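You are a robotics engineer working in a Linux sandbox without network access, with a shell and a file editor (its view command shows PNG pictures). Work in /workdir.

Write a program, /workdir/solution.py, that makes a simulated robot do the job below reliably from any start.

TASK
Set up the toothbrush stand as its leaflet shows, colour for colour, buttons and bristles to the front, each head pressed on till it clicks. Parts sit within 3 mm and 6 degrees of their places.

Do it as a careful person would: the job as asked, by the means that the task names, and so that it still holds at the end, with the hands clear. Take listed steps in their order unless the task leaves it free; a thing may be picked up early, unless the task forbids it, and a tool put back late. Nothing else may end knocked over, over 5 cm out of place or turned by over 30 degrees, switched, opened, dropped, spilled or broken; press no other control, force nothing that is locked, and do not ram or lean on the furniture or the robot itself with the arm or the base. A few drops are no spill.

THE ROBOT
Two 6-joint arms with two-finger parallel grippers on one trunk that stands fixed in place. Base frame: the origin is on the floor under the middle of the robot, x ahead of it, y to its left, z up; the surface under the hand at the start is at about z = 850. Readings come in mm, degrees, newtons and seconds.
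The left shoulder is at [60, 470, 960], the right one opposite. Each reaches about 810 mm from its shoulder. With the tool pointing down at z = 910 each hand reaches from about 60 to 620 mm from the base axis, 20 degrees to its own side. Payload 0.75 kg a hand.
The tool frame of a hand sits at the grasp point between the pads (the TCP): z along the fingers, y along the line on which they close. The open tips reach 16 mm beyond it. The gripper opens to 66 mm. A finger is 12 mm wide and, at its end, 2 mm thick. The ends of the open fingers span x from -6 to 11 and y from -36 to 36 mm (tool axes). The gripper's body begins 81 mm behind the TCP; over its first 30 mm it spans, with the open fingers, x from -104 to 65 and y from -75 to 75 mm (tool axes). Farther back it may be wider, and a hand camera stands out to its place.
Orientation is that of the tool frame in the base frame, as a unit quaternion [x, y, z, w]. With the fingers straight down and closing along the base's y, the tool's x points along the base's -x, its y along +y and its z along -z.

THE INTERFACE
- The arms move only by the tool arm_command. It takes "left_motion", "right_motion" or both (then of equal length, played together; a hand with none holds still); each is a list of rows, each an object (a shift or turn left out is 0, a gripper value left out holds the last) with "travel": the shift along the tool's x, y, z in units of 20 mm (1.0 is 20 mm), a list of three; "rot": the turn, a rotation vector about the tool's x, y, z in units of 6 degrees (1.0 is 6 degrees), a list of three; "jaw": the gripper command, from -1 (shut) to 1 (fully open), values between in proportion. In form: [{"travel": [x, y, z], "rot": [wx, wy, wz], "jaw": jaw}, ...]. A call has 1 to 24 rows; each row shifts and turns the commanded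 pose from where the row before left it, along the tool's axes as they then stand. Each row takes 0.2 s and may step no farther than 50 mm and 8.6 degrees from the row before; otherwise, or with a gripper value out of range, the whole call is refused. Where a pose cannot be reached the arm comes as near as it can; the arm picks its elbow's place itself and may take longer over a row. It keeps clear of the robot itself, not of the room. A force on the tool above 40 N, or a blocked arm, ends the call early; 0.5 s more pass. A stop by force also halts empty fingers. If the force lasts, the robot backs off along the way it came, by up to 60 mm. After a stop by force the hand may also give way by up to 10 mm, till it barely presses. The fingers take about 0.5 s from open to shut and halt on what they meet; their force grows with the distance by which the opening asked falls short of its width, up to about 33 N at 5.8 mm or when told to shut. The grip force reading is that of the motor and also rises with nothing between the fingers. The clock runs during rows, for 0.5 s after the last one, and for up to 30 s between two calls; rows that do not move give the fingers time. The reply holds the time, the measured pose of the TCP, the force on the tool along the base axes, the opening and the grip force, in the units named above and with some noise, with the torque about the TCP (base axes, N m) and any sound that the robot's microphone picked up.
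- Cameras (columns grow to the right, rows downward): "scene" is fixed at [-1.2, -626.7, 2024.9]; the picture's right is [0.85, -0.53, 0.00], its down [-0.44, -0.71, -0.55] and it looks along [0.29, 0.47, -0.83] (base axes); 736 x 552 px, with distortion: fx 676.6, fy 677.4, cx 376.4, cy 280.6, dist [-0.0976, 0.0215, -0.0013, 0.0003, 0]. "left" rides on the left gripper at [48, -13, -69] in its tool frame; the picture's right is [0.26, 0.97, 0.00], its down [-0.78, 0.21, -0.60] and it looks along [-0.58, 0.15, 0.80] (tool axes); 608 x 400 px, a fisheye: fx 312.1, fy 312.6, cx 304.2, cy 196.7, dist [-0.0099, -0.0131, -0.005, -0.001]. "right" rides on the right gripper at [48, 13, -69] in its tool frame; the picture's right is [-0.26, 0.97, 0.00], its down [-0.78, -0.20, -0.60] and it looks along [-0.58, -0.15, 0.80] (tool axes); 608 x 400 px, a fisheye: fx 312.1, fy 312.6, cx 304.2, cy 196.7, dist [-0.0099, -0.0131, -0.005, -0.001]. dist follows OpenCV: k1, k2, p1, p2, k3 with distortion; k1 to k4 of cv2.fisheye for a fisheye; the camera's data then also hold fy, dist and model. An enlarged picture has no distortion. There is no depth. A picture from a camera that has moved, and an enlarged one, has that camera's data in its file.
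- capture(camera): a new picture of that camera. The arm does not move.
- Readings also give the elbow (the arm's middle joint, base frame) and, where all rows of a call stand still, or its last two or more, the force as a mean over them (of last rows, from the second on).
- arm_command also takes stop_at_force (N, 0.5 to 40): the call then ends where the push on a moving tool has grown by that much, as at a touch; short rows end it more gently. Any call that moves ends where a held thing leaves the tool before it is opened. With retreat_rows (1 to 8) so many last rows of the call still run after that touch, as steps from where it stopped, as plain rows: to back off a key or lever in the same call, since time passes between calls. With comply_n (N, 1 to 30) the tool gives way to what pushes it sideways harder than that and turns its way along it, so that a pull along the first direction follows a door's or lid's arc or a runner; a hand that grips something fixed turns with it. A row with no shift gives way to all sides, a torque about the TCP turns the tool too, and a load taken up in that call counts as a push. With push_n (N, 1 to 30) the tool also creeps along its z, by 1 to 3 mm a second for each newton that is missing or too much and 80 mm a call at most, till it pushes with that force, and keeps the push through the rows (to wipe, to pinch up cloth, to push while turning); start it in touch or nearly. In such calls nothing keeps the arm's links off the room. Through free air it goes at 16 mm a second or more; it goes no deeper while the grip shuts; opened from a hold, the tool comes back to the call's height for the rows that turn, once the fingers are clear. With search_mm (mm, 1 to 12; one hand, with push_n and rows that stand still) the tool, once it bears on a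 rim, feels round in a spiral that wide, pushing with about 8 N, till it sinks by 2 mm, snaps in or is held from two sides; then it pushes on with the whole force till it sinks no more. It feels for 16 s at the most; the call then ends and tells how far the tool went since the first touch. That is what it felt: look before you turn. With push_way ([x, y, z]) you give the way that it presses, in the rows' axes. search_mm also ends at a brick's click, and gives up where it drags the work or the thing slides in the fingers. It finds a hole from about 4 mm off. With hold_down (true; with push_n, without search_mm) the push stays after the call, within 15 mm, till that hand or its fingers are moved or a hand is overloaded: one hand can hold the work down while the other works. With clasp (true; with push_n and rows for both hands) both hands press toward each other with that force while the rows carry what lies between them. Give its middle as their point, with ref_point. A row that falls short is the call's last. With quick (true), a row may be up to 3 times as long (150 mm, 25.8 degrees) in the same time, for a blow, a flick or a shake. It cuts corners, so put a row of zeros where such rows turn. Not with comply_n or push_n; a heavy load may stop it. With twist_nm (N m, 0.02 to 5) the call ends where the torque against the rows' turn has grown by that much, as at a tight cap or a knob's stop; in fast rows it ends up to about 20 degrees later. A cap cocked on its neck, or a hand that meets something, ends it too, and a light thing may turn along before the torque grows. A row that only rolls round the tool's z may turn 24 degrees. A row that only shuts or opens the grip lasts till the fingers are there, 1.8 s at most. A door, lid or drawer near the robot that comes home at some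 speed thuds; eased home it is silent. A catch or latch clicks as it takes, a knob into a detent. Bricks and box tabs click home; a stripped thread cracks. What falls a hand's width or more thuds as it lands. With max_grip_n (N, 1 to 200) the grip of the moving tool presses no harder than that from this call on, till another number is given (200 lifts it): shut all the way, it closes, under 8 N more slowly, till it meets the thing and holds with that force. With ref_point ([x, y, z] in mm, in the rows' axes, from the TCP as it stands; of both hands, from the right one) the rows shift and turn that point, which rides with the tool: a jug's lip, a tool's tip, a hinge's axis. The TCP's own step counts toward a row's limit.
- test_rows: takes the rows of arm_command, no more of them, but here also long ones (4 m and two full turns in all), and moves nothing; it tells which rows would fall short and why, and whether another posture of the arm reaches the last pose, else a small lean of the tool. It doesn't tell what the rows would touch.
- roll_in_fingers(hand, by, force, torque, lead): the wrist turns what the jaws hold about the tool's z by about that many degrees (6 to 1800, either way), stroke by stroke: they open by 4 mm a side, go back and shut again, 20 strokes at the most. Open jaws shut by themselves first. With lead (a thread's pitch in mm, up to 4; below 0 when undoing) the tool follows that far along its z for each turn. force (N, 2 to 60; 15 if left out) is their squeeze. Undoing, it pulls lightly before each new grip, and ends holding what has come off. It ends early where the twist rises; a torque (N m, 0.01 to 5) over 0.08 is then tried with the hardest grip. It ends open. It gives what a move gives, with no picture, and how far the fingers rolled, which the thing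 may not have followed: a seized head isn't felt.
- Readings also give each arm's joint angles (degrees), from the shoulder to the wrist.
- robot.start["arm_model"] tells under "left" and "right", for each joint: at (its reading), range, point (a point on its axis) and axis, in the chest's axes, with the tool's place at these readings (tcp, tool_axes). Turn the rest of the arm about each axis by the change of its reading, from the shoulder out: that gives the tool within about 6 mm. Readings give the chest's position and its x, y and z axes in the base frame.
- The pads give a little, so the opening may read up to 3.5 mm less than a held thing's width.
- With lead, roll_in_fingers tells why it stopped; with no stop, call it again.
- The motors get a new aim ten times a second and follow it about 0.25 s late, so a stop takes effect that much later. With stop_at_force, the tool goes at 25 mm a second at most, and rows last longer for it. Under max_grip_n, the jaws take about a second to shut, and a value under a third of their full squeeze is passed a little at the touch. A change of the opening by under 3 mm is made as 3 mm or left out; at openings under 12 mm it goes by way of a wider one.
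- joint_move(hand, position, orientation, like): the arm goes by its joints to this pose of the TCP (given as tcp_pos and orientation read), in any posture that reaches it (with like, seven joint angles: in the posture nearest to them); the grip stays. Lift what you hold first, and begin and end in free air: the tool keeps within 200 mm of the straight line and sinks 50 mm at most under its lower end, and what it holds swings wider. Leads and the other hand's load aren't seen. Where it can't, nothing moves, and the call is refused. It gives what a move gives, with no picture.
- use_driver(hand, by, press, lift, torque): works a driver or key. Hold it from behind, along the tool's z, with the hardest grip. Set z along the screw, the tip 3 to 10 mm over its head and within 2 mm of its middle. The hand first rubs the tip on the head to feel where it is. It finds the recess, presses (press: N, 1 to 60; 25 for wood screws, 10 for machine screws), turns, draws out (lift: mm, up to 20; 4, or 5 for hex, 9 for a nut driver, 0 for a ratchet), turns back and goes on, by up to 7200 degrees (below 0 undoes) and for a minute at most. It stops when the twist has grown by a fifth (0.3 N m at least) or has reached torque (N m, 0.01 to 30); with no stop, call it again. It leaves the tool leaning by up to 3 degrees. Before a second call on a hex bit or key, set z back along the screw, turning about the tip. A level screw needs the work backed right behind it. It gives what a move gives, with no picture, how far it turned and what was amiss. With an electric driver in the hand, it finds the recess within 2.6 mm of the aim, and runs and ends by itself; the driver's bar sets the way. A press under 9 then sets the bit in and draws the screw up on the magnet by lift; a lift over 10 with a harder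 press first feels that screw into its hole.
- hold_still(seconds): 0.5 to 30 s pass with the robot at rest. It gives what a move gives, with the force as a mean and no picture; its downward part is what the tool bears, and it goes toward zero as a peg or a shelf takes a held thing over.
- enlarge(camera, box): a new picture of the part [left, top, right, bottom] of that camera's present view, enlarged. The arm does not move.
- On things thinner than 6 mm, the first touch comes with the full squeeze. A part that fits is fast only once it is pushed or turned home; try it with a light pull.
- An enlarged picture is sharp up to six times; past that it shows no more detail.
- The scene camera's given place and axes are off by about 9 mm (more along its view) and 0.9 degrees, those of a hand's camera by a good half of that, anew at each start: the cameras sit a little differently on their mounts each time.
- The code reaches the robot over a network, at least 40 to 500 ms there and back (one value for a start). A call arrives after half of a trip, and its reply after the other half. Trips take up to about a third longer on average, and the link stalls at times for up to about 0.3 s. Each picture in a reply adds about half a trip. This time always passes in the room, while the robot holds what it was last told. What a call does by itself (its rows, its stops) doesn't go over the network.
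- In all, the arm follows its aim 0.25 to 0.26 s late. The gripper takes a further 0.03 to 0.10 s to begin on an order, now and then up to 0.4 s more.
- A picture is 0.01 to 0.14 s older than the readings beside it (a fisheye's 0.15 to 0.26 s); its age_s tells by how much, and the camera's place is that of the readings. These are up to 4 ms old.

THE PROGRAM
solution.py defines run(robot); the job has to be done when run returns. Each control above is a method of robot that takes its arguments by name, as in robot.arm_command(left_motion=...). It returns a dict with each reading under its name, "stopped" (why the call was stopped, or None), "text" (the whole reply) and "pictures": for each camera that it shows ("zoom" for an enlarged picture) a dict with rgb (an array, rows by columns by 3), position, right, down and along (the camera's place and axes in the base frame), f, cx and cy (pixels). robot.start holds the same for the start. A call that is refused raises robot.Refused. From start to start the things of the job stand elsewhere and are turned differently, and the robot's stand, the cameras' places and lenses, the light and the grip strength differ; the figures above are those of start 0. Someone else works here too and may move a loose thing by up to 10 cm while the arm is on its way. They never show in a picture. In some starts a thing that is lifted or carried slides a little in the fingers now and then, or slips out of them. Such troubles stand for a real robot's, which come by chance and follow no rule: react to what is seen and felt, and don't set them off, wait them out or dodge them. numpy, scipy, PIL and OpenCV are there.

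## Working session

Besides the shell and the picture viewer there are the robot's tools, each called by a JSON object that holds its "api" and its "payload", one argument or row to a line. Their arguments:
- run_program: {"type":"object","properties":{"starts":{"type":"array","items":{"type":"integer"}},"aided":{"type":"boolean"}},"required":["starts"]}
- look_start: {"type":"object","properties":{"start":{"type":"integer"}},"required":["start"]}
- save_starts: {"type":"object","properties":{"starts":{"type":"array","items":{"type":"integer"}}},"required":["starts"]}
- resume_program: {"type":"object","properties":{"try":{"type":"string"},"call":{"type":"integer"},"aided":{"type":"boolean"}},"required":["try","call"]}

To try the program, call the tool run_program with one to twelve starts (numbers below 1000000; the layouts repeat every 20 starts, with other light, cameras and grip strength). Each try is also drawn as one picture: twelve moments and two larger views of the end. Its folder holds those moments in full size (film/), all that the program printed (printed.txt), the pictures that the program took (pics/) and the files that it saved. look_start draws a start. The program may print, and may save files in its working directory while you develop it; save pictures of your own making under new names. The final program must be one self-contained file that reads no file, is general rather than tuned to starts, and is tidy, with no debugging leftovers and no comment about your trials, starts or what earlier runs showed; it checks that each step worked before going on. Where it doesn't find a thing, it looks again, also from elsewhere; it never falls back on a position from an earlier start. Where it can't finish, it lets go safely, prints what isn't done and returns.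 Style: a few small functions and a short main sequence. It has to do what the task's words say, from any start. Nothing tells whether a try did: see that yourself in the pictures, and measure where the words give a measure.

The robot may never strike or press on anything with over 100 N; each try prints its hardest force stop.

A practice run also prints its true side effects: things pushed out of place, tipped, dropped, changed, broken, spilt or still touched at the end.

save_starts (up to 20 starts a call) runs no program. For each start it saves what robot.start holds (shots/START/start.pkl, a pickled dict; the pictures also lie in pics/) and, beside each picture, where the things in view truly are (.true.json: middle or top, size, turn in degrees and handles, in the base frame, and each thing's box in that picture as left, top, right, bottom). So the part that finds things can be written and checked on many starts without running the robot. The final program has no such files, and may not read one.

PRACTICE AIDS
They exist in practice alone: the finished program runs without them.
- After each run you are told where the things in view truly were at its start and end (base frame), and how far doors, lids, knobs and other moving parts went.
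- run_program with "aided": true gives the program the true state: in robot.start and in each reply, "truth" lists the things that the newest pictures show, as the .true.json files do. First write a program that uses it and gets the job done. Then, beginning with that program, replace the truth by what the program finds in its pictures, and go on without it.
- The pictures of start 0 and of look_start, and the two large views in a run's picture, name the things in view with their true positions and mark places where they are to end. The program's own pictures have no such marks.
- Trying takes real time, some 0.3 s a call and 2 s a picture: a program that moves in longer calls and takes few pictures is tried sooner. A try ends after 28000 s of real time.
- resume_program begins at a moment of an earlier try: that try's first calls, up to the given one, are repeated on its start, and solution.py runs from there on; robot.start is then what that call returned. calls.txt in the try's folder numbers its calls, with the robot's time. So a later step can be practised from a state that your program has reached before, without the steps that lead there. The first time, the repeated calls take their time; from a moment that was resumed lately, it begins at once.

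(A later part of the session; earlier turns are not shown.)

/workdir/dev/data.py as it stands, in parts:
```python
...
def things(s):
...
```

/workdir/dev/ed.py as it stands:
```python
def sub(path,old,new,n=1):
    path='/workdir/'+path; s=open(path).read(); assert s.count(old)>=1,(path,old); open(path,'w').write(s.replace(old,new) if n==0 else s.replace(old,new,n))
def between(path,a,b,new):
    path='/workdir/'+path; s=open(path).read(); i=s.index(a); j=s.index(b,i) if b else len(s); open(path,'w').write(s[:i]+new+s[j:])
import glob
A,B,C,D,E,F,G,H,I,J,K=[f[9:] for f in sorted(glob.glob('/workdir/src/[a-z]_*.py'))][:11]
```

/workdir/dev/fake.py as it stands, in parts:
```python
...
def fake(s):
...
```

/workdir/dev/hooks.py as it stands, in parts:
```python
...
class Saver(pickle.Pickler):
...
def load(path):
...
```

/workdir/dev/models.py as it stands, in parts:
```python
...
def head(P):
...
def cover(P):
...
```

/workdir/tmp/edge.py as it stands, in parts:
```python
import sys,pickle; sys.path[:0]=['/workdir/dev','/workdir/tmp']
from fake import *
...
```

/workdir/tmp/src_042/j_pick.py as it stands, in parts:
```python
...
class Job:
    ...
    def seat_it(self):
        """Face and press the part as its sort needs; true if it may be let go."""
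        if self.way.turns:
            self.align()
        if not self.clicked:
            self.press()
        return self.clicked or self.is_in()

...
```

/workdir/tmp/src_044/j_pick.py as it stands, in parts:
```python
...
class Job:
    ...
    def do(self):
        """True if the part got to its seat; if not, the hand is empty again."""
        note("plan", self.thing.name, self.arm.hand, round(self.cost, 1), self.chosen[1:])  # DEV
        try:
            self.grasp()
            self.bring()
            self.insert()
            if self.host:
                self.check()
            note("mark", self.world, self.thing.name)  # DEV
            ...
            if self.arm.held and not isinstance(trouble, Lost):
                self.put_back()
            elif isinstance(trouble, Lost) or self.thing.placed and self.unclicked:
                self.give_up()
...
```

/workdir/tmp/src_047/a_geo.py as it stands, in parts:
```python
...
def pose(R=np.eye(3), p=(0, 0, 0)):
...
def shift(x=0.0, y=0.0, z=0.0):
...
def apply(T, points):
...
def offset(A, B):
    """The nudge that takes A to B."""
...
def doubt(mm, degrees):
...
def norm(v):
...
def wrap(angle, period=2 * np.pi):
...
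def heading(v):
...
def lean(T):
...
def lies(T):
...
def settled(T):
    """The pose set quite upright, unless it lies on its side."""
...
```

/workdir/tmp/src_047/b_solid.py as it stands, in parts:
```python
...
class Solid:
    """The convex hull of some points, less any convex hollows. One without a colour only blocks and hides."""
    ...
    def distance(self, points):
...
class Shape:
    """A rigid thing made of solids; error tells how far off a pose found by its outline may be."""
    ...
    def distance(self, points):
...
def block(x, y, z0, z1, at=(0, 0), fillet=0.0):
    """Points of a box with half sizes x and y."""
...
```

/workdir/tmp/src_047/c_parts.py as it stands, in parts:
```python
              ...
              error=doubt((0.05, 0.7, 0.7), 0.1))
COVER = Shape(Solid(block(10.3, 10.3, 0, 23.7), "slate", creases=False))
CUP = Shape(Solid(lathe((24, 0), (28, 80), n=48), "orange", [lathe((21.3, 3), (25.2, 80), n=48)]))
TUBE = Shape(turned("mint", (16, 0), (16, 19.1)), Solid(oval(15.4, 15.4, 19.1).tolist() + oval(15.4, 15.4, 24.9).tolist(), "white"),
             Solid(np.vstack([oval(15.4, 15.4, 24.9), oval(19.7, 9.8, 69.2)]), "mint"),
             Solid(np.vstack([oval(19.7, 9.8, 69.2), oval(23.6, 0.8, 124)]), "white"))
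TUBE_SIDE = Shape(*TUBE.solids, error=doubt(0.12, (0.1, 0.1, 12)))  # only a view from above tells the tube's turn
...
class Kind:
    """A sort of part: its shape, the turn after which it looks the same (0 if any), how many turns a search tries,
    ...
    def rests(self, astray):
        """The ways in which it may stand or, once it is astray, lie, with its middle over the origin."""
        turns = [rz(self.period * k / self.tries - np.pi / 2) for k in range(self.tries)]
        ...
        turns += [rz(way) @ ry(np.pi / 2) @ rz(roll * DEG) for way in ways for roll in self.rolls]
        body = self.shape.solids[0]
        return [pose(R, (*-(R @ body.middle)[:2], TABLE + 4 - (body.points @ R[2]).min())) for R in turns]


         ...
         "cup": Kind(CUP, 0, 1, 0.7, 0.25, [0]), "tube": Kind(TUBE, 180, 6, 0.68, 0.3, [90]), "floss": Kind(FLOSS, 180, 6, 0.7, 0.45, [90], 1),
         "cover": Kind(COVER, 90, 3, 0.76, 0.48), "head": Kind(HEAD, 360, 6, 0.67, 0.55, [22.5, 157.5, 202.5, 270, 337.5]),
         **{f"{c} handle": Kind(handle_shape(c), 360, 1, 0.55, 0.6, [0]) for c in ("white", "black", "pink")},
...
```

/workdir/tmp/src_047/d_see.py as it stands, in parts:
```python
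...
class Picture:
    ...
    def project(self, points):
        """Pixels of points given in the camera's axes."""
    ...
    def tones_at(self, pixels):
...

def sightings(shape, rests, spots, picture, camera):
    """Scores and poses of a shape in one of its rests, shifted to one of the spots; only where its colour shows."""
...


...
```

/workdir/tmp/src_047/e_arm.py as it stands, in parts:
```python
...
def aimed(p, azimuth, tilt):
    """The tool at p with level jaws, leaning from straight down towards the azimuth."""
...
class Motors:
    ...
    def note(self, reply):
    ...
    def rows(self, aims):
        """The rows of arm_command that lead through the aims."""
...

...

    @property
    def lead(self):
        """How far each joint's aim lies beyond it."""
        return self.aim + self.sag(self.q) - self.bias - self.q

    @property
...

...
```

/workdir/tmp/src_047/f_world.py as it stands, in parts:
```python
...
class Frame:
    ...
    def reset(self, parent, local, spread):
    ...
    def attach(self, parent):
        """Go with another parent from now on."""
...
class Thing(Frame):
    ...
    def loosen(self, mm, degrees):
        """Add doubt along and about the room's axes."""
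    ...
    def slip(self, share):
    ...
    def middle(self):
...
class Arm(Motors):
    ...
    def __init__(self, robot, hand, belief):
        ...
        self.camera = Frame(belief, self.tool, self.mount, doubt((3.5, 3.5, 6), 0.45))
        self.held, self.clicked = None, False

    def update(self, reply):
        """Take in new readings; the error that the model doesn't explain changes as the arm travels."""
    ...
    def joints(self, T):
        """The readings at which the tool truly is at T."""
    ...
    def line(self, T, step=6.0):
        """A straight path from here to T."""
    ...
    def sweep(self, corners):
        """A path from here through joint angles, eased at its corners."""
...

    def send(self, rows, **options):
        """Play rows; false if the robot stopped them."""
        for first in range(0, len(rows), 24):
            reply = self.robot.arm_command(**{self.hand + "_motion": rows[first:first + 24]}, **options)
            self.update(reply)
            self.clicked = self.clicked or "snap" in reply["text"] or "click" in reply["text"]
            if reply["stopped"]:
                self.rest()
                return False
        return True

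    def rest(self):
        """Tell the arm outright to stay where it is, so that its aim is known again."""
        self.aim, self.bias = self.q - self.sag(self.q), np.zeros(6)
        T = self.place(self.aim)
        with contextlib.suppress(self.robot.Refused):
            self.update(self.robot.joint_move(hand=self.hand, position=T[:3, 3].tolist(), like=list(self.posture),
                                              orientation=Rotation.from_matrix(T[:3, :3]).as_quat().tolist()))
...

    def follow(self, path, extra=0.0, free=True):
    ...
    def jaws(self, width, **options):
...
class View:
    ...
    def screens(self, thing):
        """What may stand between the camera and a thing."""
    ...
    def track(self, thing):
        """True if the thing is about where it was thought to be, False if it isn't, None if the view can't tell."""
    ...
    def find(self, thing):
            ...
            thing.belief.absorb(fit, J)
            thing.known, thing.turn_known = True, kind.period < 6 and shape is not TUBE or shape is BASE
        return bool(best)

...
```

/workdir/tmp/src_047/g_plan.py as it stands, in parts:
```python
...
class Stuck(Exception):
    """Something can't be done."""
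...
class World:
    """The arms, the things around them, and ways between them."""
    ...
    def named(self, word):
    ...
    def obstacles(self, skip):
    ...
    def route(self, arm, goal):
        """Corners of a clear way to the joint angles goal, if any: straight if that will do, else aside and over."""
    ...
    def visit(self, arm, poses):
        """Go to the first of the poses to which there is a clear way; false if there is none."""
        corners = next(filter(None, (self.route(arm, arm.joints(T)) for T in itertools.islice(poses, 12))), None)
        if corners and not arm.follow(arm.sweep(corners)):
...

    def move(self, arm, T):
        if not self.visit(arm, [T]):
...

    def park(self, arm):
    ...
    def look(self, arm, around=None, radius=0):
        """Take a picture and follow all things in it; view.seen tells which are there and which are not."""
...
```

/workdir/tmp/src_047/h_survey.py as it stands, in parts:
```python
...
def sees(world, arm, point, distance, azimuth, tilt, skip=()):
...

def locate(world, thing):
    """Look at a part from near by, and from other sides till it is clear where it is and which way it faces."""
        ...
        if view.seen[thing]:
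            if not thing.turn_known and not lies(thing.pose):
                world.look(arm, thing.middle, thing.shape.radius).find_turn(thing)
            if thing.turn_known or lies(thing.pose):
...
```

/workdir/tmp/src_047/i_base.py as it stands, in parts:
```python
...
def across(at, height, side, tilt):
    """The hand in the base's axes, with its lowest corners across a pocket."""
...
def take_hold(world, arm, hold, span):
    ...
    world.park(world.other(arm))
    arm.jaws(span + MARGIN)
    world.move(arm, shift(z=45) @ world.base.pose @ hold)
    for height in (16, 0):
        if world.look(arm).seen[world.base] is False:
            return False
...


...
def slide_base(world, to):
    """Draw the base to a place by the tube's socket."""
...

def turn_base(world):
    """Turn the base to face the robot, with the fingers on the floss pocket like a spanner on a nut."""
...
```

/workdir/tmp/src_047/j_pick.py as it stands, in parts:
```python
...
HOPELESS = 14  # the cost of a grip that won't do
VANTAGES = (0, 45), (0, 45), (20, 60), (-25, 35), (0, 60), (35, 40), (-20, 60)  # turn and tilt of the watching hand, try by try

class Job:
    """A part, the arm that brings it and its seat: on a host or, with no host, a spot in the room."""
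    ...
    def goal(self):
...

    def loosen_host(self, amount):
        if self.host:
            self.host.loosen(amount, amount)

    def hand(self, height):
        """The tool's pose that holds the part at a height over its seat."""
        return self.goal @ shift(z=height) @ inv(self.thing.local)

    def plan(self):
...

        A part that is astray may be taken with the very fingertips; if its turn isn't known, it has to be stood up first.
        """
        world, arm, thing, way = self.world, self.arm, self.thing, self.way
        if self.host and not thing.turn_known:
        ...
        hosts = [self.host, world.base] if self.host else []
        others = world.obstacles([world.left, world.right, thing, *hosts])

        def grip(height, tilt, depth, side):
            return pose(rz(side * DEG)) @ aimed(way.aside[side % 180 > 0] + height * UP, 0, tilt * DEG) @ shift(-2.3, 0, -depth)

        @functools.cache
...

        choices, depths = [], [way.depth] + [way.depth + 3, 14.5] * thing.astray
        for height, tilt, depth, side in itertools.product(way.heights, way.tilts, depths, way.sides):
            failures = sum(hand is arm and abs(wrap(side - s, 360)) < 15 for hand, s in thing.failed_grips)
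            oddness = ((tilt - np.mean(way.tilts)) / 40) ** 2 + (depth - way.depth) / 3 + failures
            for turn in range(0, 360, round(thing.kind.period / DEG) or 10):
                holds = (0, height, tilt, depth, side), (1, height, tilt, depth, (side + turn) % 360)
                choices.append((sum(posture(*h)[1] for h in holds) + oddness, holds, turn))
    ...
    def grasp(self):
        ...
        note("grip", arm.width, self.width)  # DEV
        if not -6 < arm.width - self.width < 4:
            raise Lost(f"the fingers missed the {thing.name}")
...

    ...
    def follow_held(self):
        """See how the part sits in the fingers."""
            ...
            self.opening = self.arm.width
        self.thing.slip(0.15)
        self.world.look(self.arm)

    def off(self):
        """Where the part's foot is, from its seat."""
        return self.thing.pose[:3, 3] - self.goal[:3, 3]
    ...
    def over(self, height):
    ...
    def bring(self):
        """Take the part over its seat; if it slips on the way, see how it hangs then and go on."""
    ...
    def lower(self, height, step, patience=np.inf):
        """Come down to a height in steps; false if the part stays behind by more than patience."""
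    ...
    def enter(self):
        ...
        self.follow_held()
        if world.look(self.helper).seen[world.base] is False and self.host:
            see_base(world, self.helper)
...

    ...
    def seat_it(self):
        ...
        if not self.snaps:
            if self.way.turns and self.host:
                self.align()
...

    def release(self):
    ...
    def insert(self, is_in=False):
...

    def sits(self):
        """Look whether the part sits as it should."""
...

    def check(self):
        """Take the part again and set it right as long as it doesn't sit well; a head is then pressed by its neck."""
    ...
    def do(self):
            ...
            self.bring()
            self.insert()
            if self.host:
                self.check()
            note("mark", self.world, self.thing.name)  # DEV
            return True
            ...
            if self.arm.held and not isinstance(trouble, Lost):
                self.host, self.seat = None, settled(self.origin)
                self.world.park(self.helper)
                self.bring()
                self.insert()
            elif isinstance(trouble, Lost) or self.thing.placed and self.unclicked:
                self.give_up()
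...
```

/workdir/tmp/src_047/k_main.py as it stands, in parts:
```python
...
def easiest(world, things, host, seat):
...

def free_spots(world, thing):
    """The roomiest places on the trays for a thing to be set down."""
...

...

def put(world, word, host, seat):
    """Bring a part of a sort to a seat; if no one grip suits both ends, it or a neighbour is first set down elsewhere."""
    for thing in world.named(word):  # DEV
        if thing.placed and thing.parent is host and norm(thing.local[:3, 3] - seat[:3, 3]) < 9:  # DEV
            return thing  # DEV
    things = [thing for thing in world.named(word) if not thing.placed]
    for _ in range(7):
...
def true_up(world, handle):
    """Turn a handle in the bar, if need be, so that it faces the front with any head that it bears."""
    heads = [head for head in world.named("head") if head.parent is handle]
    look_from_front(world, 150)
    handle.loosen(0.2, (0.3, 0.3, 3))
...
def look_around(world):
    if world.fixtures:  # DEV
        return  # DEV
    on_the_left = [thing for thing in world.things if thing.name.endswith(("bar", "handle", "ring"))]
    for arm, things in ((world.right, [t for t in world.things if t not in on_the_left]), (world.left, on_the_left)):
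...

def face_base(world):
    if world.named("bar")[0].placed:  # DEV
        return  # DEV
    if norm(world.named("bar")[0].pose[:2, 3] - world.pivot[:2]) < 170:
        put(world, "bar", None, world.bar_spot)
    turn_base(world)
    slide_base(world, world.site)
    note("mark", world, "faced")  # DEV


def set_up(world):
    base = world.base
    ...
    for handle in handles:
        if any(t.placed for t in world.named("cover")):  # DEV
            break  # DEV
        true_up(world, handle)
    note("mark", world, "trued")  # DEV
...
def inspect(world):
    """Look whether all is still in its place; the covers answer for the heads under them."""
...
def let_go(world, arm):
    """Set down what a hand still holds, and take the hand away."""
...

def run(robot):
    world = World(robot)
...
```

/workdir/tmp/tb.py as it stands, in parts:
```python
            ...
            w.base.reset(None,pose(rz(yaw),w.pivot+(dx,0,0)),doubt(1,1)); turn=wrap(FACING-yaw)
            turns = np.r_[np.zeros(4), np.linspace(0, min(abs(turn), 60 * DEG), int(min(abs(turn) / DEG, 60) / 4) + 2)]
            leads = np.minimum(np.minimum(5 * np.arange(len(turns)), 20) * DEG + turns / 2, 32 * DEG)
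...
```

{"api": "run_program", "payload": {
  "starts": [0],
  "aided": true
}}

```text
start 0: the program ran to its end; ended at 0 s after 3 calls; force stops 0; side effects: none; picture: runs/050_start0/film.png
truly, at the start (base frame, mm): toothbrush stand base middle [383.0, 60.0, 869.0], turned 175.0 degrees; brush holder bar middle [320.0, 288.0, 864.0], turned -94.0 degrees; white toothbrush handle middle [393.0, 273.0, 937.0], turned -69.0 degrees; bristle cover middle [368.0, -314.0, 867.0], turned 140.0 degrees; black toothbrush handle middle [388.0, 205.0, 937.0], turned -124.0 degrees; yellow ring middle [474.0, 335.0, 865.0], turned -94.0 degrees; bristle cover middle [307.0, -368.0, 867.0], turned 18.0 degrees; pink toothbrush handle middle [398.0, 341.0, 937.0], turned -84.0 degrees; green ring middle [469.0, 267.0, 865.0], turned -94.0 degrees; bristle cover middle [359.0, -384.0, 867.0], turned 116.0 degrees; rinse cup middle [387.0, -232.0, 895.0], turned 12.0 degrees; mint toothpaste tube middle [460.0, -281.0, 917.0], turned -84.0 degrees; purple floss box middle [493.0, -336.0, 879.0], turned 89.0 degrees; sonic brush head middle [296.0, -203.0, 893.0], turned -104.0 degrees; sonic brush head middle [302.0, -264.0, 893.0], turned -69.0 degrees; sonic brush head middle [308.0, -324.0, 893.0], turned -44.0 degrees
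truly, at the end (base frame, mm): toothbrush stand base middle [383.0, 60.0, 869.0], turned 175.0 degrees; brush holder bar middle [320.0, 288.0, 864.0], turned -94.0 degrees; white toothbrush handle middle [393.0, 273.0, 937.0], turned -69.0 degrees; bristle cover middle [368.0, -314.0, 867.0], turned 140.0 degrees; black toothbrush handle middle [388.0, 205.0, 937.0], turned -124.0 degrees; yellow ring middle [474.0, 335.0, 865.0], turned -94.0 degrees; bristle cover middle [307.0, -368.0, 867.0], turned 18.0 degrees; pink toothbrush handle middle [398.0, 341.0, 937.0], turned -84.0 degrees; green ring middle [469.0, 267.0, 865.0], turned -94.0 degrees; bristle cover middle [359.0, -384.0, 867.0], turned 116.0 degrees; rinse cup middle [387.0, -232.0, 895.0], turned 12.0 degrees; mint toothpaste tube middle [460.0, -281.0, 917.0], turned -84.0 degrees; purple floss box middle [493.0, -336.0, 879.0], turned 89.0 degrees; sonic brush head middle [296.0, -203.0, 893.0], turned -104.0 degrees; sonic brush head middle [302.0, -264.0, 893.0], turned -69.0 degrees; sonic brush head middle [308.0, -324.0, 893.0], turned -44.0 degrees
['stopped', 'text', 'every row is in reach', 'truth', 'pictures']
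None
every row is in reach
---
['stopped', 'text', 'left hand would fall short', 'truth', 'pictures']
None
left hand would fall short: row 5, 6, 7, 8 (row 5: joint 5 at its end (1 is at the shoulder); short by 25.0 mm and 0.0 degrees; no clear posture reaches the last pose from here)
---
['stopped', 'text', 'left hand would fall short', 'truth', 'pictures']
None
left hand would fall short: row 5, 6, 7, 8, 9, 10, 11, 12, 13, 14 (row 5: joint 5 at its end (1 is at the shoulder); short by 11.0 mm and 0.0 degrees; no clear posture reaches the last pose from here)
---
```

```bash
cd /workdir; for d in runs/04[2-8]*; do [ -f $d/log.txt ] && awk -v d=$d '/\] plan /{p=$3 $4} /\] held /{s=$0; gsub(/[\[\]]/," ",s); n=split(s,a," "); v=a[n-1]<0?-a[n-1]:a[n-1]; if(v>9||a[n-5]^2+a[n-3]^2>50) print d,p,$0}' $d/log.txt; done | cut -c1-150; cat dev/drops.py
```

```text
runs/043_start49 coverright [1569] held [ 0.4  0.2  1.1 -0.  -9.7  0.2]
runs/043_start52 whitehandle [329] held [ -0.7   3.4 -12.3   1.5   0.1   0.1]
runs/045_start76 blackhandle [404] held [ -0.5   0.2 -13.6  -0.5   0.4   2.8]
runs/046_start65 barleft [593] held [-3.   2.4 -3.2 -0.2 17.1  0.7]
runs/046_start73 blackhandle [716] held [-2.   1.8 36.2  3.2  8.1 -3.1]
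runs/046_start73 blackhandle [721] held [-2.   1.8 36.2  3.2  8.1 -3.1]
runs/046_start79 whitehandle [862] held [-32.3   2.5  17.5   1.7  27.3  -0.5]
runs/046_start79 whitehandle [1301] held [-20.2   0.6  24.6   0.4  28.2   1.4]
runs/046_start79 whitehandle [1692] held [ 3.4  1.3  6.4 -0.  -0.5  0.2]
runs/048_start108 coverright [1299] held [-2.8  1.2 15.1 -5.3  1.4 -6. ]
runs/048_start117 coverright [1097] held [  4.8  -1.8   0.6   0.1 -18.4  -0.7]
runs/048_start117 coverright [1255] held [  6.9   0.5   5.2  -1.  -21.    5.3]
"practice only: lets parts fall on purpose, to try the recovery"
import os,hooks
from k_main import *
def arm_for(robot,plans,spare):
    "starts whose right hand begins near one of the spare x values get no drops"
    if any(abs(robot.start['right_tcp_pos'][0]-x)<0.6 and abs(robot.start['right_tcp_pos'][1]-y)<0.6 for x,y in spare): return
    for k in range(99):
        try: os.mkdir(f'/workdir/tmp/tickets/{k}'); break
        except FileExistsError: pass
    todo=list(plans[k%len(plans)]); rng=np.random.default_rng(k); print('drops',todo)
    def lifted(job):
        word=next((w for w in todo if w in job.thing.name),None)
        if not word or job.host is None: return
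        todo.remove(word); arm=job.arm; a=rng.uniform(0,2*np.pi); p=arm.tool.pose[:3,3]
        tip=shift(*p)@pose(rot(np.array([np.cos(a),np.sin(a),0])*18*DEG))@shift(*-p)
        aside=(-45,0) if 'handle' in job.thing.name else (0,0)
        note('DROP',job.thing.name)
        arm.follow(arm.line(shift(*aside,30)@tip@arm.tool.pose)); arm.jaws(66)
        arm.follow(arm.line(shift(z=50)@arm.tool.pose)); arm.jaws(0); arm.send([{}]*5)
    hooks.S['lifted']=lifted
```

```bash
cd /workdir; cat > tmp/e1.py <<'E'
import sys; sys.path[:0]=['/workdir/dev']
from ed import *
# --- sending
between(F,'    def send(self, rows','    def rest(self)','''    def send(self, rows, **options):
        """Play rows, long ones after a test; false if the robot stopped them or balked at a pose."""
        for first in range(0, len(rows), 24):
            motion = {self.hand + "_motion": rows[first:first + 24]}
            self.balked = len(rows) > 8 and "fall short" in self.robot.test_rows(**motion)["text"]
            if not self.balked:
                reply = self.robot.arm_command(**motion, **options)
                self.update(reply)
                self.clicked = self.clicked or "snap" in reply["text"] or "click" in reply["text"]
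                self.balked = "out of reach" in reply["text"]
            if self.balked or reply["stopped"]:
                note("BALKED" if self.balked else "STOPPED")  # DEV
                self.rest()
                return False
        return True

''')
sub(F,'self.held, self.clicked = None, False','self.held, self.clicked, self.balked = None, False, False')
between(G,'        corners = next(filter(None','    def move(self','''        for T in itertools.islice(poses, 12):
            corners = self.route(arm, arm.joints(T))
            if corners and arm.follow(arm.sweep(corners)):
                return True
            if corners and not arm.balked:
                raise Stuck(f"the {arm.hand} arm was stopped on its way")
        return False

''')
# --- base
sub(I,'''    arm.jaws(span + MARGIN)
    arm.follow(arm.line(shift(z=50)''','''    arm.jaws(span + MARGIN if arm.width > span - 6 else arm.width + 6)  # fingers that slipped into the pocket mustn't spread there
    arm.follow(arm.line(shift(z=50)''')
between(I,'def turn_base(world)','        turns = np.r_','''def turn_left(world):
    return wrap(FACING - heading(world.base.pose[:, 0]))


def turn_base(world):
    """Draw the base to its site and turn it to face the robot, with the fingers on the floss pocket like a spanner on a nut.

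    While that pocket has to pass by the table's edge, the base stays farther back, at the pivot.
    """
    holds = [across(FLOSS_AT, 1.5, side, tilt) for side in (0, 180) for tilt in (10, 18, 25, 32)]
    for _ in range(22):
        slide_base(world, world.pivot if turn_left(world) > 25 * DEG else world.site)
        turn = turn_left(world)
        if abs(turn) < 8 * DEG:
            return
''')
sub(I,'turn_left','turn_due',0)
# --- covers
sub(C,'''COVER = Shape(Solid(block(10.3, 10.3, 0, 23.7), "slate", creases=False))
''','''COVER = Shape(Solid(block(10.3, 10.3, 0, 23.7), "slate", creases=False))
COVER_MOUTH = np.mgrid[-7:8:2, -7:8:2, :1].reshape(3, -1).T
COVER_FLIPS = [pose(R, COVER.middle) @ shift(*-COVER.middle) @ shift() for R in
               (ry(0), ry(np.pi), ry(np.pi / 2), ry(-np.pi / 2), rot((np.pi / 2, 0, 0)), rot((-np.pi / 2, 0, 0)))]
'''.replace(' @ shift() for',' for'))
sub(C,'"cover": Kind(COVER, 90, 3, 0.76, 0.48), "head": Kind(HEAD, 360, 6, 0.67, 0.55, [22.5, 157.5, 202.5, 270, 337.5]),',
 '"cover": Kind(COVER, 90, 3, 0.76, 0.48, [0], 1), "head": Kind(HEAD, 360, 6, 0.67, 0.55, [22.5, 157.5, 202.5, 270, 337.5]),')
between(C,'        body = self.shape.solids[0]\n','\n\nKINDS','''        return [shift(z=TABLE + 4) @ self.resting(R) for R in turns]

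    def resting(self, R):
        """The pose in which it rests, turned by R, with its middle over the origin."""
        body = self.shape.solids[0]
        return pose(R, (*-(R @ body.middle)[:2], -(body.points @ R[2]).min()))
''')
sub(C,'"""The ways in which it may stand or, once it is astray, lie, with its middle over the origin."""','"""The ways in which it may stand or, once it is astray, lie."""')
sub(F,'kind.period < 6 and shape is not TUBE or shape is BASE','kind.period < 6 and shape not in (TUBE, COVER) or shape is BASE')
sub(H,'''def locate(world, thing):''','''def find_mouth(world, arm, cover):
    """Tell which way a cover's open end faces: its outline shows its axis, and one wall looks less blue than two."""
    probe, edges, blues = world.probe, [], []
    probe.shape = COVER
    for azimuth in (-10, 35, -55, 10):
        sees(world, arm, cover.middle, 200, azimuth * arm.side * DEG, 45 * DEG, [cover])
        view, fits = world.view(arm, cover.middle, 30), []
        note("shot", world)  # DEV
        for flip in COVER_FLIPS:
            probe.reset(cover, flip, doubt(1.5, (0.5, 0.5, 2)))
            fits.append(view.fit(probe, view.screens(cover))[0])
        edges.append(np.reshape([fit.edges for fit in fits], (3, 2)).max(1))
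        blues.append([mouth_blue(fit.T, view.picture) for fit in fits])
        axes, ends = np.sum(edges, 0), np.diff(np.reshape(blues, (-1, 3, 2))).clip(-0.1, 0.1).sum(0).ravel()
        axis = axes.argmax()
        note("mouth", str(np.round(edges[-1], 2).tolist()), str(np.round(ends, 2).tolist()))  # DEV
        if axes[axis] - np.median(axes) > (0.3 if axis or cover.astray else 0.06) and abs(ends[axis]) > 0.04:
            break
    cover.local = cover.local @ COVER_FLIPS[2 * axis + (ends[axis] < 0)]
    cover.turn_known, cover.astray = True, cover.astray or lies(cover.pose)
    cover.loosen(1.5, (0.2, 0.2, 3))
    view.track(cover)
    note("MOUTH", cover.pose[:3, 2], cover.middle)  # DEV


def locate(world, thing):''')
sub(H,'''            if not thing.turn_known and not lies(thing.pose):
''','''            if thing.shape is COVER and (thing.astray or not thing.turn_known):
                find_mouth(world, arm, thing)
            elif not thing.turn_known and not lies(thing.pose):
''')
sub(D,'''def sightings(shape''','''def mouth_blue(T, picture):
    """How blue a picture is where a cover at T has its open end; nothing if that end is seen edge on."""
    eye = inv(T)[:3, 3] - COVER.middle
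    return np.percentile(picture.tones_at(picture.project(apply(T, COVER_MOUTH)))[:, 2], 70) * (abs(eye[2]) > 0.3 * norm(eye))


def sightings(shape''')
# --- jobs
sub(J,'''        for height, tilt, depth, side in itertools.product(way.heights, way.tilts, depths, way.sides):''',
'''        tilts = [*way.tilts] + [90, 110, 135] * int(lies(ends[1]))
        for height, tilt, depth, side in itertools.product(way.heights, tilts, depths, way.sides):''')
sub(J,'''        self.thing.slip(0.15)
        self.world.look(self.arm)
''','''        self.thing.slip(0.15)
        self.world.look(self.arm)
        if self.pivoted:
            raise Stuck(f"the {self.thing.name} has turned in the fingers")
''')
sub(J,'''    def loosen_host(self''','''    @property
    def pivoted(self):
        return lean(self.grip @ self.thing.local) > 30 * DEG

    def loosen_host(self''')
sub(J,'is False and self.host:','is False:')
sub(J,'            if self.way.turns and self.host:','            if self.way.turns:')
sub(J,'''    def sits(self):''','''    def set_down(self):
        """Lower the part till it bears on what is below, and let it go."""
        self.follow_held()
        self.arm.follow(self.arm.line(self.over(self.way.drop + 12), 3))
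        self.lower(self.way.drop - 5, 1.5, 3)
        note("down", offset(self.goal, self.thing.pose) / doubt(1, 1), self.arm.force)  # DEV
        self.release()

    def put_back(self):
        """Take the part back to where it was; if it has turned in the fingers, it is put down as it hangs."""
        self.host, self.seat = None, settled(self.origin)
        if self.pivoted:
            hanging = self.seat @ self.grip @ self.thing.local
            floor, lowest = (apply(T, self.thing.shape.points)[:, 2].min() for T in (self.seat, hanging))
            self.seat, self.grip = shift(z=floor - lowest) @ hanging, inv(self.thing.local)
        self.world.park(self.helper)
        self.bring()
        self.set_down()

    def sits(self):''')
sub(J,'''            self.insert()
            if self.host:
                self.check()
''','''            if self.host:
                self.insert()
                self.check()
            else:
                self.set_down()
''')
sub(J,'''                self.host, self.seat = None, settled(self.origin)
                self.world.park(self.helper)
                self.bring()
                self.insert()
''','''                self.put_back()
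''')
sub(J,'VANTAGES = (0, 45), (0, 45), (20, 60), (-25, 35), (0, 60), (35, 40), (-20, 60)','VANTAGES = (0, 45), (0, 45), (20, 60), (-25, 35), (0, 60), (35, 40)')
# --- main
between(K,'def free_spots','def put(','''def free_spots(world, thing, lying):
    """The roomiest places on the trays for a thing to be stood up or, turned about, laid down."""
    others, kind = world.obstacles([world.left, world.right, thing]), thing.kind
    room = np.min([shape.distance(apply(inv(T), world.spots + 12 * UP)) for shape, T in others], 0)
    spots = [world.spots[i] for i in np.argsort(-room)[:8] if room[i] > (thing.shape.radius if lying else thing.shape.high[0]) + 12]
    rests = [pose(rz(turn)) for turn in (np.arange(4) * kind.period / 4 if kind.period else [0])]
    if lying:
        R = thing.pose[:3, :3] if abs(thing.pose[2, 2]) < 0.5 else ry(np.pi / 2)
        rests = [kind.resting(rz(turn * DEG) @ R) for turn in range(0, 360, 45)]
    return [shift(*spot) @ rest for spot in spots for rest in rests]


def relay(world, things, host, seat, limit):
    """The job that sets one of the things, or a neighbour in their way, down so that the seat is then reached for less than the limit."""
    def cost_with(mover, there):
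        was, mover.local, mover.turn_known = (mover.local, mover.turn_known), there, True
        cost = easiest(world, [mover] if mover in things else things, host, seat).cost
        mover.local, mover.turn_known = was
        return cost

    loose = [t for t in world.things[1:] if t.known and not t.placed and t not in things]
    neighbours = [t for t in loose if any(norm((t.middle - thing.middle)[:2]) < 130 for thing in things)]
    best = None
    for mover, lying in [(t, False) for t in things + neighbours] + [(t, True) for t in things if lies(t.pose)]:
        if mover in things or cost_with(mover, shift(z=-1000)) < limit:
            for there in free_spots(world, mover, lying):
                second = cost_with(mover, there) + lying
                job = easiest(world, [mover], None, there) if second < limit else None
                if job and job.cost < limit:
                    best, limit = job, max(job.cost, second)
                if limit < 2.7:
                    return best
    return best


''')
sub(K,'''    for thing in world.named(word):  # DEV
        if thing.placed and thing.parent is host and norm(thing.local[:3, 3] - seat[:3, 3]) < 9:  # DEV
            return thing  # DEV
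''','''    for thing in world.named(word):
        if thing.placed and thing.parent is host and norm(thing.local[:3, 3] - seat[:3, 3]) < 9:
            return thing
''')
sub(K,'''    heads = [head for head in world.named("head") if head.parent is handle]
''','''    if any(cover.placed for cover in world.named("cover")):
        return
    heads = [head for head in world.named("head") if head.parent is handle]
''')
sub(K,'''    if world.fixtures:  # DEV
        return  # DEV
''','')
between(K,'def face_base','def set_up','''def face_base(world):
    if min(norm((world.named("bar")[0].middle - spot)[:2]) for spot in (world.pivot, world.site)) < 170:
        put(world, "bar", None, world.bar_spot)
    turn_base(world)
    note("mark", world, "faced")  # DEV


''')
sub(K,'''        if any(t.placed for t in world.named("cover")):  # DEV
            break  # DEV
''','')
sub(K,'''        arm.jaws(66)
        arm.held = None
''','''        arm.jaws(66)
        arm.held.attach(None)
        arm.held.astray, arm.held = True, None
''')
between(K,'def run(robot)',None,'''def try_job(world):
    """Do what is left of the job; true if nothing held it up."""
    try:
        if not world.fixtures:
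            look_around(world)
        if not world.named("bar")[0].placed:
            face_base(world)
        set_up(world)
        inspect(world)
        return True
    except (Stuck, world.robot.Refused) as trouble:
        note("FAIL", __import__("traceback").format_exc())  # DEV
        print(f"Held up: {trouble}.")
        return False


def run(robot):
    world = World(robot)
    world = note("world", world) or world  # DEV
    for _ in range(3):
        finished = try_job(world)
        for arm in (world.left, world.right):
            with contextlib.suppress(Stuck, robot.Refused):
                let_go(world, arm)
        if finished:
            break
    undone = [thing.name for thing in world.things[1:] if not thing.placed]
    print("Not in place: " + ", ".join(undone) if undone else "The stand is set up.")
''')
E
python tmp/e1.py; diff -r tmp/src_047 src | grep -c '^[<>]'; grep -n "turn_known" src/*.py | cut -c1-170
```

```text
218
src/f_world.py:101:        self.known = self.turn_known = self.placed = self.astray = False
src/f_world.py:336:            thing.known, thing.turn_known = True, kind.period < 6 and shape not in (TUBE, COVER) or shape is BASE
src/f_world.py:342:        turns = np.arange(-36, 37, 4) * DEG if thing.turn_known else np.arange(0, period - DEG, 4 * DEG)
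src/f_world.py:347:        if scores.max() - scores[rivals].max() > 5 and (abs(best) > 6 * DEG or not thing.turn_known):
src/f_world.py:350:            thing.turn_known = bool(self.track(thing)) or thing.turn_known
src/h_survey.py:87:    cover.turn_known, cover.astray = True, cover.astray or lies(cover.pose)
src/h_survey.py:101:            if thing.shape is COVER and (thing.astray or not thing.turn_known):
src/h_survey.py:103:            elif not thing.turn_known and not lies(thing.pose):
src/h_survey.py:105:            if thing.turn_known or lies(thing.pose):
src/j_pick.py:73:        if self.host and not thing.turn_known:
src/j_pick.py:376:            thing.turn_known = thing.turn_known and not self.way.turns
src/k_main.py:28:        was, mover.local, mover.turn_known = (mover.local, mover.turn_known), there, True
src/k_main.py:30:        mover.local, mover.turn_known = was
```

```bash
cd /workdir; export OMP_NUM_THREADS=1 OPENBLAS_NUM_THREADS=1; cat > tmp/e2.py <<'E'
import sys; sys.path[:0]=['/workdir/dev']
from ed import *
between(D,'def mouth_blue','def sightings(shape','''def openness(T, picture):
    """How much bluer a cover at T looks at its lid than at its open end; nothing if its ends are seen edge on."""
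    eye = inv(T)[:3, 3] - COVER.middle
    mouth, lid = (np.percentile(picture.tones_at(picture.project(apply(T, COVER_END + z * UP)))[:, 2], 70) for z in (0, COVER.high[2]))
    return np.clip(lid - mouth, -0.1, 0.1) * (abs(eye[2]) > 0.3 * norm(eye))


''')
sub(C,'COVER_MOUTH','COVER_END')
between(H,'def find_mouth','    cover.turn_known, cover.astray','''def find_mouth(world, arm, cover):
    """Tell which way a cover's open end faces: its outline shows its axis, and one wall looks less blue than two."""
    probe, axes, ends = world.probe, np.array([0.15 * (not cover.astray), 0, 0]), np.zeros(3)
    probe.shape = COVER
    for azimuth in (-10, 35, -55, 10):
        sees(world, arm, cover.middle, 200, azimuth * arm.side * DEG, 45 * DEG, [cover])
        view = world.view(arm, cover.middle, 30)
        note("shot", world)  # DEV
        for k, flips in enumerate(COVER_FLIPS):
            fits = []
            for flip, sign in zip(flips, (1, -1)):
                probe.reset(cover, flip, doubt(1.5, (0.5, 0.5, 2)))
                fit, _ = view.fit(probe, view.screens(cover))
                fits.append((fit.edges, sign * openness(fit.T, view.picture)))
            axes[k], ends[k] = np.add((axes[k], ends[k]), max(fits))
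        k = axes.argmax()
        note("mouth", str(np.round(axes, 2).tolist()), str(np.round(ends, 2).tolist()))  # DEV
        if axes[k] > max(np.median(axes) + 0.2, 0.9) and abs(ends[k]) > 0.04:
            break
    cover.local = cover.local @ COVER_FLIPS[k][int(ends[k] < 0)]
''')
between(C,'COVER_FLIPS','CUP = ','''COVER_FLIPS = [[pose(R @ ry(half), COVER.middle) @ shift(*-COVER.middle) for half in (0, np.pi)]
               for R in (np.eye(3), ry(np.pi / 2), rz(np.pi / 2) @ ry(np.pi / 2))]
''')
E
python tmp/e2.py; cat > tmp/pl5.py <<'E'
import sys; sys.path[:0]=['/workdir/dev']
from fake import *
import k_main,time
w=fake(17); w.base.reset(None,pose(rz(FACING),w.site),doubt(1,1))
def do(j):
    print('   ',j.thing.name,j.arm.hand,round(j.cost,1),j.chosen[1:],'to',j.goal[:3,3].round(),j.goal[:3,2].round(1)); j.thing.reset(j.host,j.seat,doubt(1,1)); j.thing.placed=j.host is not None; j.thing.astray=j.host is None; j.thing.turn_known=True; return True
Job.do=do; k_main.locate=lambda w,t:None; k_main.true_up=lambda w,h:None
c=max(w.named('cover'),key=lambda t:t.middle[0])
R=eval(sys.argv[1]); c.local=shift(*eval(sys.argv[2]))@c.kind.resting(R); c.astray=True
t=time.time()
try: set_up(w)
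except Stuck as e: print(e)
print(time.time()-t)
E
python tmp/pl5.py "ry(np.pi/2)" "(606,-327,850)" | tail -9 & python tmp/pl5.py "ry(np.pi)" "(470,-300,855)" | tail -9; wait
```

```text
    yellow ring left 0.6 (((0, 4.8, 35, 11.5, 330), (1, 4.8, 35, 11.5, 0)), 30) to [ 382.  -20. 1008.] [0. 0. 1.]
    blue ring left 0.6 (((0, 4.8, 30, 11.5, 100), (1, 4.8, 30, 11.5, 0)), 260) to [ 382.   45. 1008.] [0. 0. 1.]
    head right 2.3 (((0, 16, 45, 7.0, 112.5), (1, 16, 45, 7.0, 112.5)), 0) to [ 382.   45. 1017.] [0. 0. 1.]
    head right 4.4 (((0, 16, 50, 7.0, 112.5), (1, 16, 50, 7.0, 112.5)), 0) to [ 382.  -20. 1017.] [0. 0. 1.]
    head right 2.7 (((0, 16, 35, 7.0, 157.5), (1, 16, 35, 7.0, 157.5)), 0) to [ 382.  -85. 1017.] [0. 0. 1.]
    cover right 1.0 (((0, 17, 45, 9, 270), (1, 17, 45, 9, 180)), 270) to [ 378.   45. 1071.] [0. 0. 1.]
    cover right 0.3 (((0, 17, 35, 9, 90), (1, 17, 35, 9, 180)), 90) to [ 378.  -20. 1071.] [0. 0. 1.]
the cover is out of reach
60.43918228149414
    yellow ring left 0.6 (((0, 4.8, 35, 11.5, 330), (1, 4.8, 35, 11.5, 0)), 30) to [ 382.  -20. 1008.] [0. 0. 1.]
    blue ring left 0.6 (((0, 4.8, 30, 11.5, 100), (1, 4.8, 30, 11.5, 0)), 260) to [ 382.   45. 1008.] [0. 0. 1.]
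    head right 2.3 (((0, 16, 45, 7.0, 112.5), (1, 16, 45, 7.0, 112.5)), 0) to [ 382.   45. 1017.] [0. 0. 1.]
    head right 4.4 (((0, 16, 50, 7.0, 112.5), (1, 16, 50, 7.0, 112.5)), 0) to [ 382.  -20. 1017.] [0. 0. 1.]
    head right 2.7 (((0, 16, 35, 7.0, 157.5), (1, 16, 35, 7.0, 157.5)), 0) to [ 382.  -85. 1017.] [0. 0. 1.]
    cover right 1.0 (((0, 17, 45, 9, 270), (1, 17, 45, 9, 180)), 270) to [ 378.   45. 1071.] [0. 0. 1.]
    cover right 0.3 (((0, 17, 35, 9, 90), (1, 17, 35, 9, 180)), 90) to [ 378.  -20. 1071.] [0. 0. 1.]
the cover is out of reach
64.4407205581665
```

```bash
cd /workdir; export OMP_NUM_THREADS=1 OPENBLAS_NUM_THREADS=1; cat > tmp/pl6.py <<'E'
import sys; sys.path[:0]=['/workdir/dev']
from fake import *
import k_main,time,pickle,os
if not os.path.exists('/workdir/tmp/w17.pkl'):
    w=fake(17); w.base.reset(None,pose(rz(FACING),w.site),doubt(1,1))
    def do(j):
        j.thing.reset(j.host,j.seat,doubt(1,1)); j.thing.placed=j.host is not None; return True
    Job.do=do; k_main.locate=lambda w,t:None; k_main.true_up=lambda w,h:None
    c=max(w.named('cover'),key=lambda t:t.middle[0]); c.local=shift(606,-327,850)@c.kind.resting(ry(np.pi/2)); c.astray=True
    r=k_main.relay; k_main.relay=lambda *a:None
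    try: set_up(w)
    except Stuck as e: print(e)
    hooks.Saver(open('/workdir/tmp/w17.pkl','wb')).dump(w)
w=hooks.load('/workdir/tmp/w17.pkl')
c=[t for t in w.named('cover') if not t.placed][0]; head=[h for h in w.named('head') if not any(t.parent is h for t in w.things)][0]; seat=shift(0,-3.9,54.3)
if __name__=='__main__':
  c.local=shift(*eval(sys.argv[2]))@c.kind.resting(eval(sys.argv[1])); start=c.local
  for there in free_spots(w,c,True)[:16]:
    c.local=start; a=easiest(w,[c],None,there); c.local=there; b=easiest(w,[c],head,seat)
    print(there[:3,3].round(),there[:3,2].round(1),'%.1f'%a.cost,a.chosen[1:],'%.1f'%b.cost,b.chosen[1:])
E
python tmp/pl6.py "ry(np.pi/2)" "(606,-327,850)"
```

```text
the cover is out of reach
[ 344. -299.  865.] [1. 0. 0.] 14.0 (None, 0) 2.4 (((0, 17, 65, 12, 0), (1, 17, 65, 12, 180)), 180)
[ 347. -308.  865.] [0.7 0.7 0. ] 14.0 (None, 0) 2.7 (((0, 17, 70, 12, 0), (1, 17, 70, 12, 180)), 180)
[ 356. -311.  865.] [0. 1. 0.] 14.0 (None, 0) 2.0 (((0, 17, 65, 12, 0), (1, 17, 65, 12, 180)), 180)
[ 364. -308.  865.] [-0.7  0.7  0. ] 14.0 (None, 0) 1.7 (((0, 17, 55, 12, 0), (1, 17, 55, 12, 180)), 180)
[ 368. -299.  865.] [-1.  0.  0.] 14.0 (None, 0) 2.1 (((0, 17, 70, 12, 0), (1, 17, 70, 12, 180)), 180)
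[ 364. -291.  865.] [-0.7 -0.7  0. ] 14.0 (None, 0) 2.3 (((0, 17, 70, 12, 0), (1, 17, 70, 12, 180)), 180)
[ 356. -287.  865.] [-0. -1.  0.] 14.0 (None, 0) 7.3 (((0, 17, 70, 12, 0), (1, 17, 70, 12, 180)), 180)
[ 347. -291.  865.] [ 0.7 -0.7  0. ] 14.0 (None, 0) 14.0 (None, 0)
[ 346. -239.  865.] [1. 0. 0.] 14.0 (None, 0) 14.0 (None, 0)
[ 349. -248.  865.] [0.7 0.7 0. ] 14.0 (None, 0) 2.3 (((0, 17, 70, 12, 0), (1, 17, 70, 12, 180)), 180)
[ 358. -251.  865.] [0. 1. 0.] 14.0 (None, 0) 14.0 (None, 0)
[ 366. -248.  865.] [-0.7  0.7  0. ] 14.0 (None, 0) 1.8 (((0, 17, 55, 12, 0), (1, 17, 55, 12, 180)), 180)
[ 369. -239.  865.] [-1.  0.  0.] 14.0 (None, 0) 1.8 (((0, 17, 55, 12, 0), (1, 17, 55, 12, 180)), 180)
[ 366. -231.  865.] [-0.7 -0.7  0. ] 14.0 (None, 0) 2.3 (((0, 17, 70, 12, 0), (1, 17, 70, 12, 180)), 180)
[ 358. -227.  865.] [-0. -1.  0.] 14.0 (None, 0) 1.7 (((0, 17, 55, 12, 0), (1, 17, 55, 12, 180)), 180)
[ 349. -231.  865.] [ 0.7 -0.7  0. ] 14.0 (None, 0) 2.3 (((0, 17, 70, 12, 0), (1, 17, 70, 12, 180)), 180)
```

```bash
cd /workdir; export OMP_NUM_THREADS=1 OPENBLAS_NUM_THREADS=1; cat > tmp/e3.py <<'E'
import sys; sys.path[:0]=['/workdir/dev']
from ed import *
sub(J,'''        def grip(height, tilt, depth, side):
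            return pose(rz(side * DEG)) @ aimed(way.aside[side % 180 > 0] + height * UP, 0, tilt * DEG) @ shift(-2.3, 0, -depth)
''','''        flips = [np.eye(4)]
        if thing.shape is COVER and lies(ends[1]):
            flips.append(max(itertools.chain(*COVER_FLIPS), key=lambda flip: (ends[0] @ flip)[2, 2]))

        def grip(flip, height, tilt, depth, side):
            hand = aimed(way.aside[side % 180 > 0] + height * UP, 0, tilt * DEG) @ shift(-2.3, 0, -depth)
            return flips[flip] @ pose(rz(side * DEG)) @ hand
''')
sub(J,'''        others = world.obstacles([world.left, world.right, thing, *hosts])

        flips''','''        others = world.obstacles([world.left, world.right, thing, *hosts])
        flips''')
sub(J,'[90, 110, 135] * int','[90, 110] * int')
sub(J,'for height, tilt, depth, side in itertools.product(way.heights, tilts, depths, way.sides):','for flip, height, tilt, depth, side in itertools.product(range(len(flips)), way.heights, tilts, depths, way.sides):')
sub(J,'''            for turn in range(0, 360, round(thing.kind.period / DEG) or 10):
                holds = (0, height, tilt, depth, side), (1, height, tilt, depth, (side + turn) % 360)''','''            for turn in range(0, 360, 360 * flip or round(thing.kind.period / DEG) or 10):
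                holds = (0, flip, height, tilt, depth, side), (1, flip, height, tilt, depth, (side + turn) % 360)''')
sub(J,'''        A part that is astray may be taken with the very fingertips; if its turn isn't known, it has to be stood up first.
''','''        A part that is astray may be taken with the very fingertips; if its turn isn't known, it has to be stood up first.
        One that is to be laid down may be taken square to its axis, and a cover also as if it stood.
''')
sub(J,'if not -6 < arm.width - self.width < 4:','if not -6 < arm.width - self.width < 4.5:')
E
python tmp/e3.py; python tmp/pl6.py "ry(np.pi/2)" "(606,-327,850)" | head -10;  python tmp/pl6.py "ry(np.pi)" "(470,-300,855)" | head -10
```

```text
[ 344. -299.  865.] [1. 0. 0.] 1.0 (((0, 1, 17, 25, 9, 90), (1, 1, 17, 25, 9, 90)), 0) 2.4 (((0, 0, 17, 65, 12, 0), (1, 0, 17, 65, 12, 180)), 180)
[ 347. -308.  865.] [0.7 0.7 0. ] 1.7 (((0, 1, 17, 20, 9, 90), (1, 1, 17, 20, 9, 90)), 0) 2.7 (((0, 0, 17, 70, 12, 0), (1, 0, 17, 70, 12, 180)), 180)
[ 356. -311.  865.] [0. 1. 0.] 0.9 (((0, 1, 17, 25, 9, 90), (1, 1, 17, 25, 9, 90)), 0) 2.0 (((0, 0, 17, 65, 12, 0), (1, 0, 17, 65, 12, 180)), 180)
[ 364. -308.  865.] [-0.7  0.7  0. ] 0.7 (((0, 1, 17, 25, 9, 90), (1, 1, 17, 25, 9, 90)), 0) 1.7 (((0, 0, 17, 55, 12, 0), (1, 0, 17, 55, 12, 180)), 180)
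[ 368. -299.  865.] [-1.  0.  0.] 0.6 (((0, 1, 17, 30, 9, 90), (1, 1, 17, 30, 9, 90)), 0) 2.1 (((0, 0, 17, 70, 12, 0), (1, 0, 17, 70, 12, 180)), 180)
[ 364. -291.  865.] [-0.7 -0.7  0. ] 0.6 (((0, 1, 17, 35, 9, 90), (1, 1, 17, 35, 9, 90)), 0) 2.3 (((0, 0, 17, 70, 12, 0), (1, 0, 17, 70, 12, 180)), 180)
[ 356. -287.  865.] [-0. -1.  0.] 0.8 (((0, 1, 17, 25, 9, 90), (1, 1, 17, 25, 9, 90)), 0) 7.3 (((0, 0, 17, 70, 12, 0), (1, 0, 17, 70, 12, 180)), 180)
[ 347. -291.  865.] [ 0.7 -0.7  0. ] 1.2 (((0, 1, 17, 20, 9, 90), (1, 1, 17, 20, 9, 90)), 0) 14.0 (None, 0)
[ 346. -239.  865.] [1. 0. 0.] 0.6 (((0, 1, 17, 35, 9, 90), (1, 1, 17, 35, 9, 90)), 0) 14.0 (None, 0)
[ 349. -248.  865.] [0.7 0.7 0. ] 0.7 (((0, 1, 17, 25, 9, 90), (1, 1, 17, 25, 9, 90)), 0) 2.3 (((0, 0, 17, 70, 12, 0), (1, 0, 17, 70, 12, 180)), 180)
[ 344. -299.  865.] [1. 0. 0.] 14.0 (None, 0) 2.4 (((0, 0, 17, 65, 12, 0), (1, 0, 17, 65, 12, 180)), 180)
[ 347. -308.  865.] [0.7 0.7 0. ] 14.0 (None, 0) 2.7 (((0, 0, 17, 70, 12, 0), (1, 0, 17, 70, 12, 180)), 180)
[ 356. -311.  865.] [0. 1. 0.] 14.0 (None, 0) 2.0 (((0, 0, 17, 65, 12, 0), (1, 0, 17, 65, 12, 180)), 180)
[ 364. -308.  865.] [-0.7  0.7  0. ] 14.0 (None, 0) 1.7 (((0, 0, 17, 55, 12, 0), (1, 0, 17, 55, 12, 180)), 180)
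[ 368. -299.  865.] [-1.  0.  0.] 14.0 (None, 0) 2.1 (((0, 0, 17, 70, 12, 0), (1, 0, 17, 70, 12, 180)), 180)
[ 364. -291.  865.] [-0.7 -0.7  0. ] 14.0 (None, 0) 2.3 (((0, 0, 17, 70, 12, 0), (1, 0, 17, 70, 12, 180)), 180)
[ 356. -287.  865.] [-0. -1.  0.] 14.0 (None, 0) 7.3 (((0, 0, 17, 70, 12, 0), (1, 0, 17, 70, 12, 180)), 180)
[ 347. -291.  865.] [ 0.7 -0.7  0. ] 14.0 (None, 0) 14.0 (None, 0)
[ 346. -239.  865.] [1. 0. 0.] 14.0 (None, 0) 14.0 (None, 0)
[ 349. -248.  865.] [0.7 0.7 0. ] 14.0 (None, 0) 2.3 (((0, 0, 17, 70, 12, 0), (1, 0, 17, 70, 12, 180)), 180)
```

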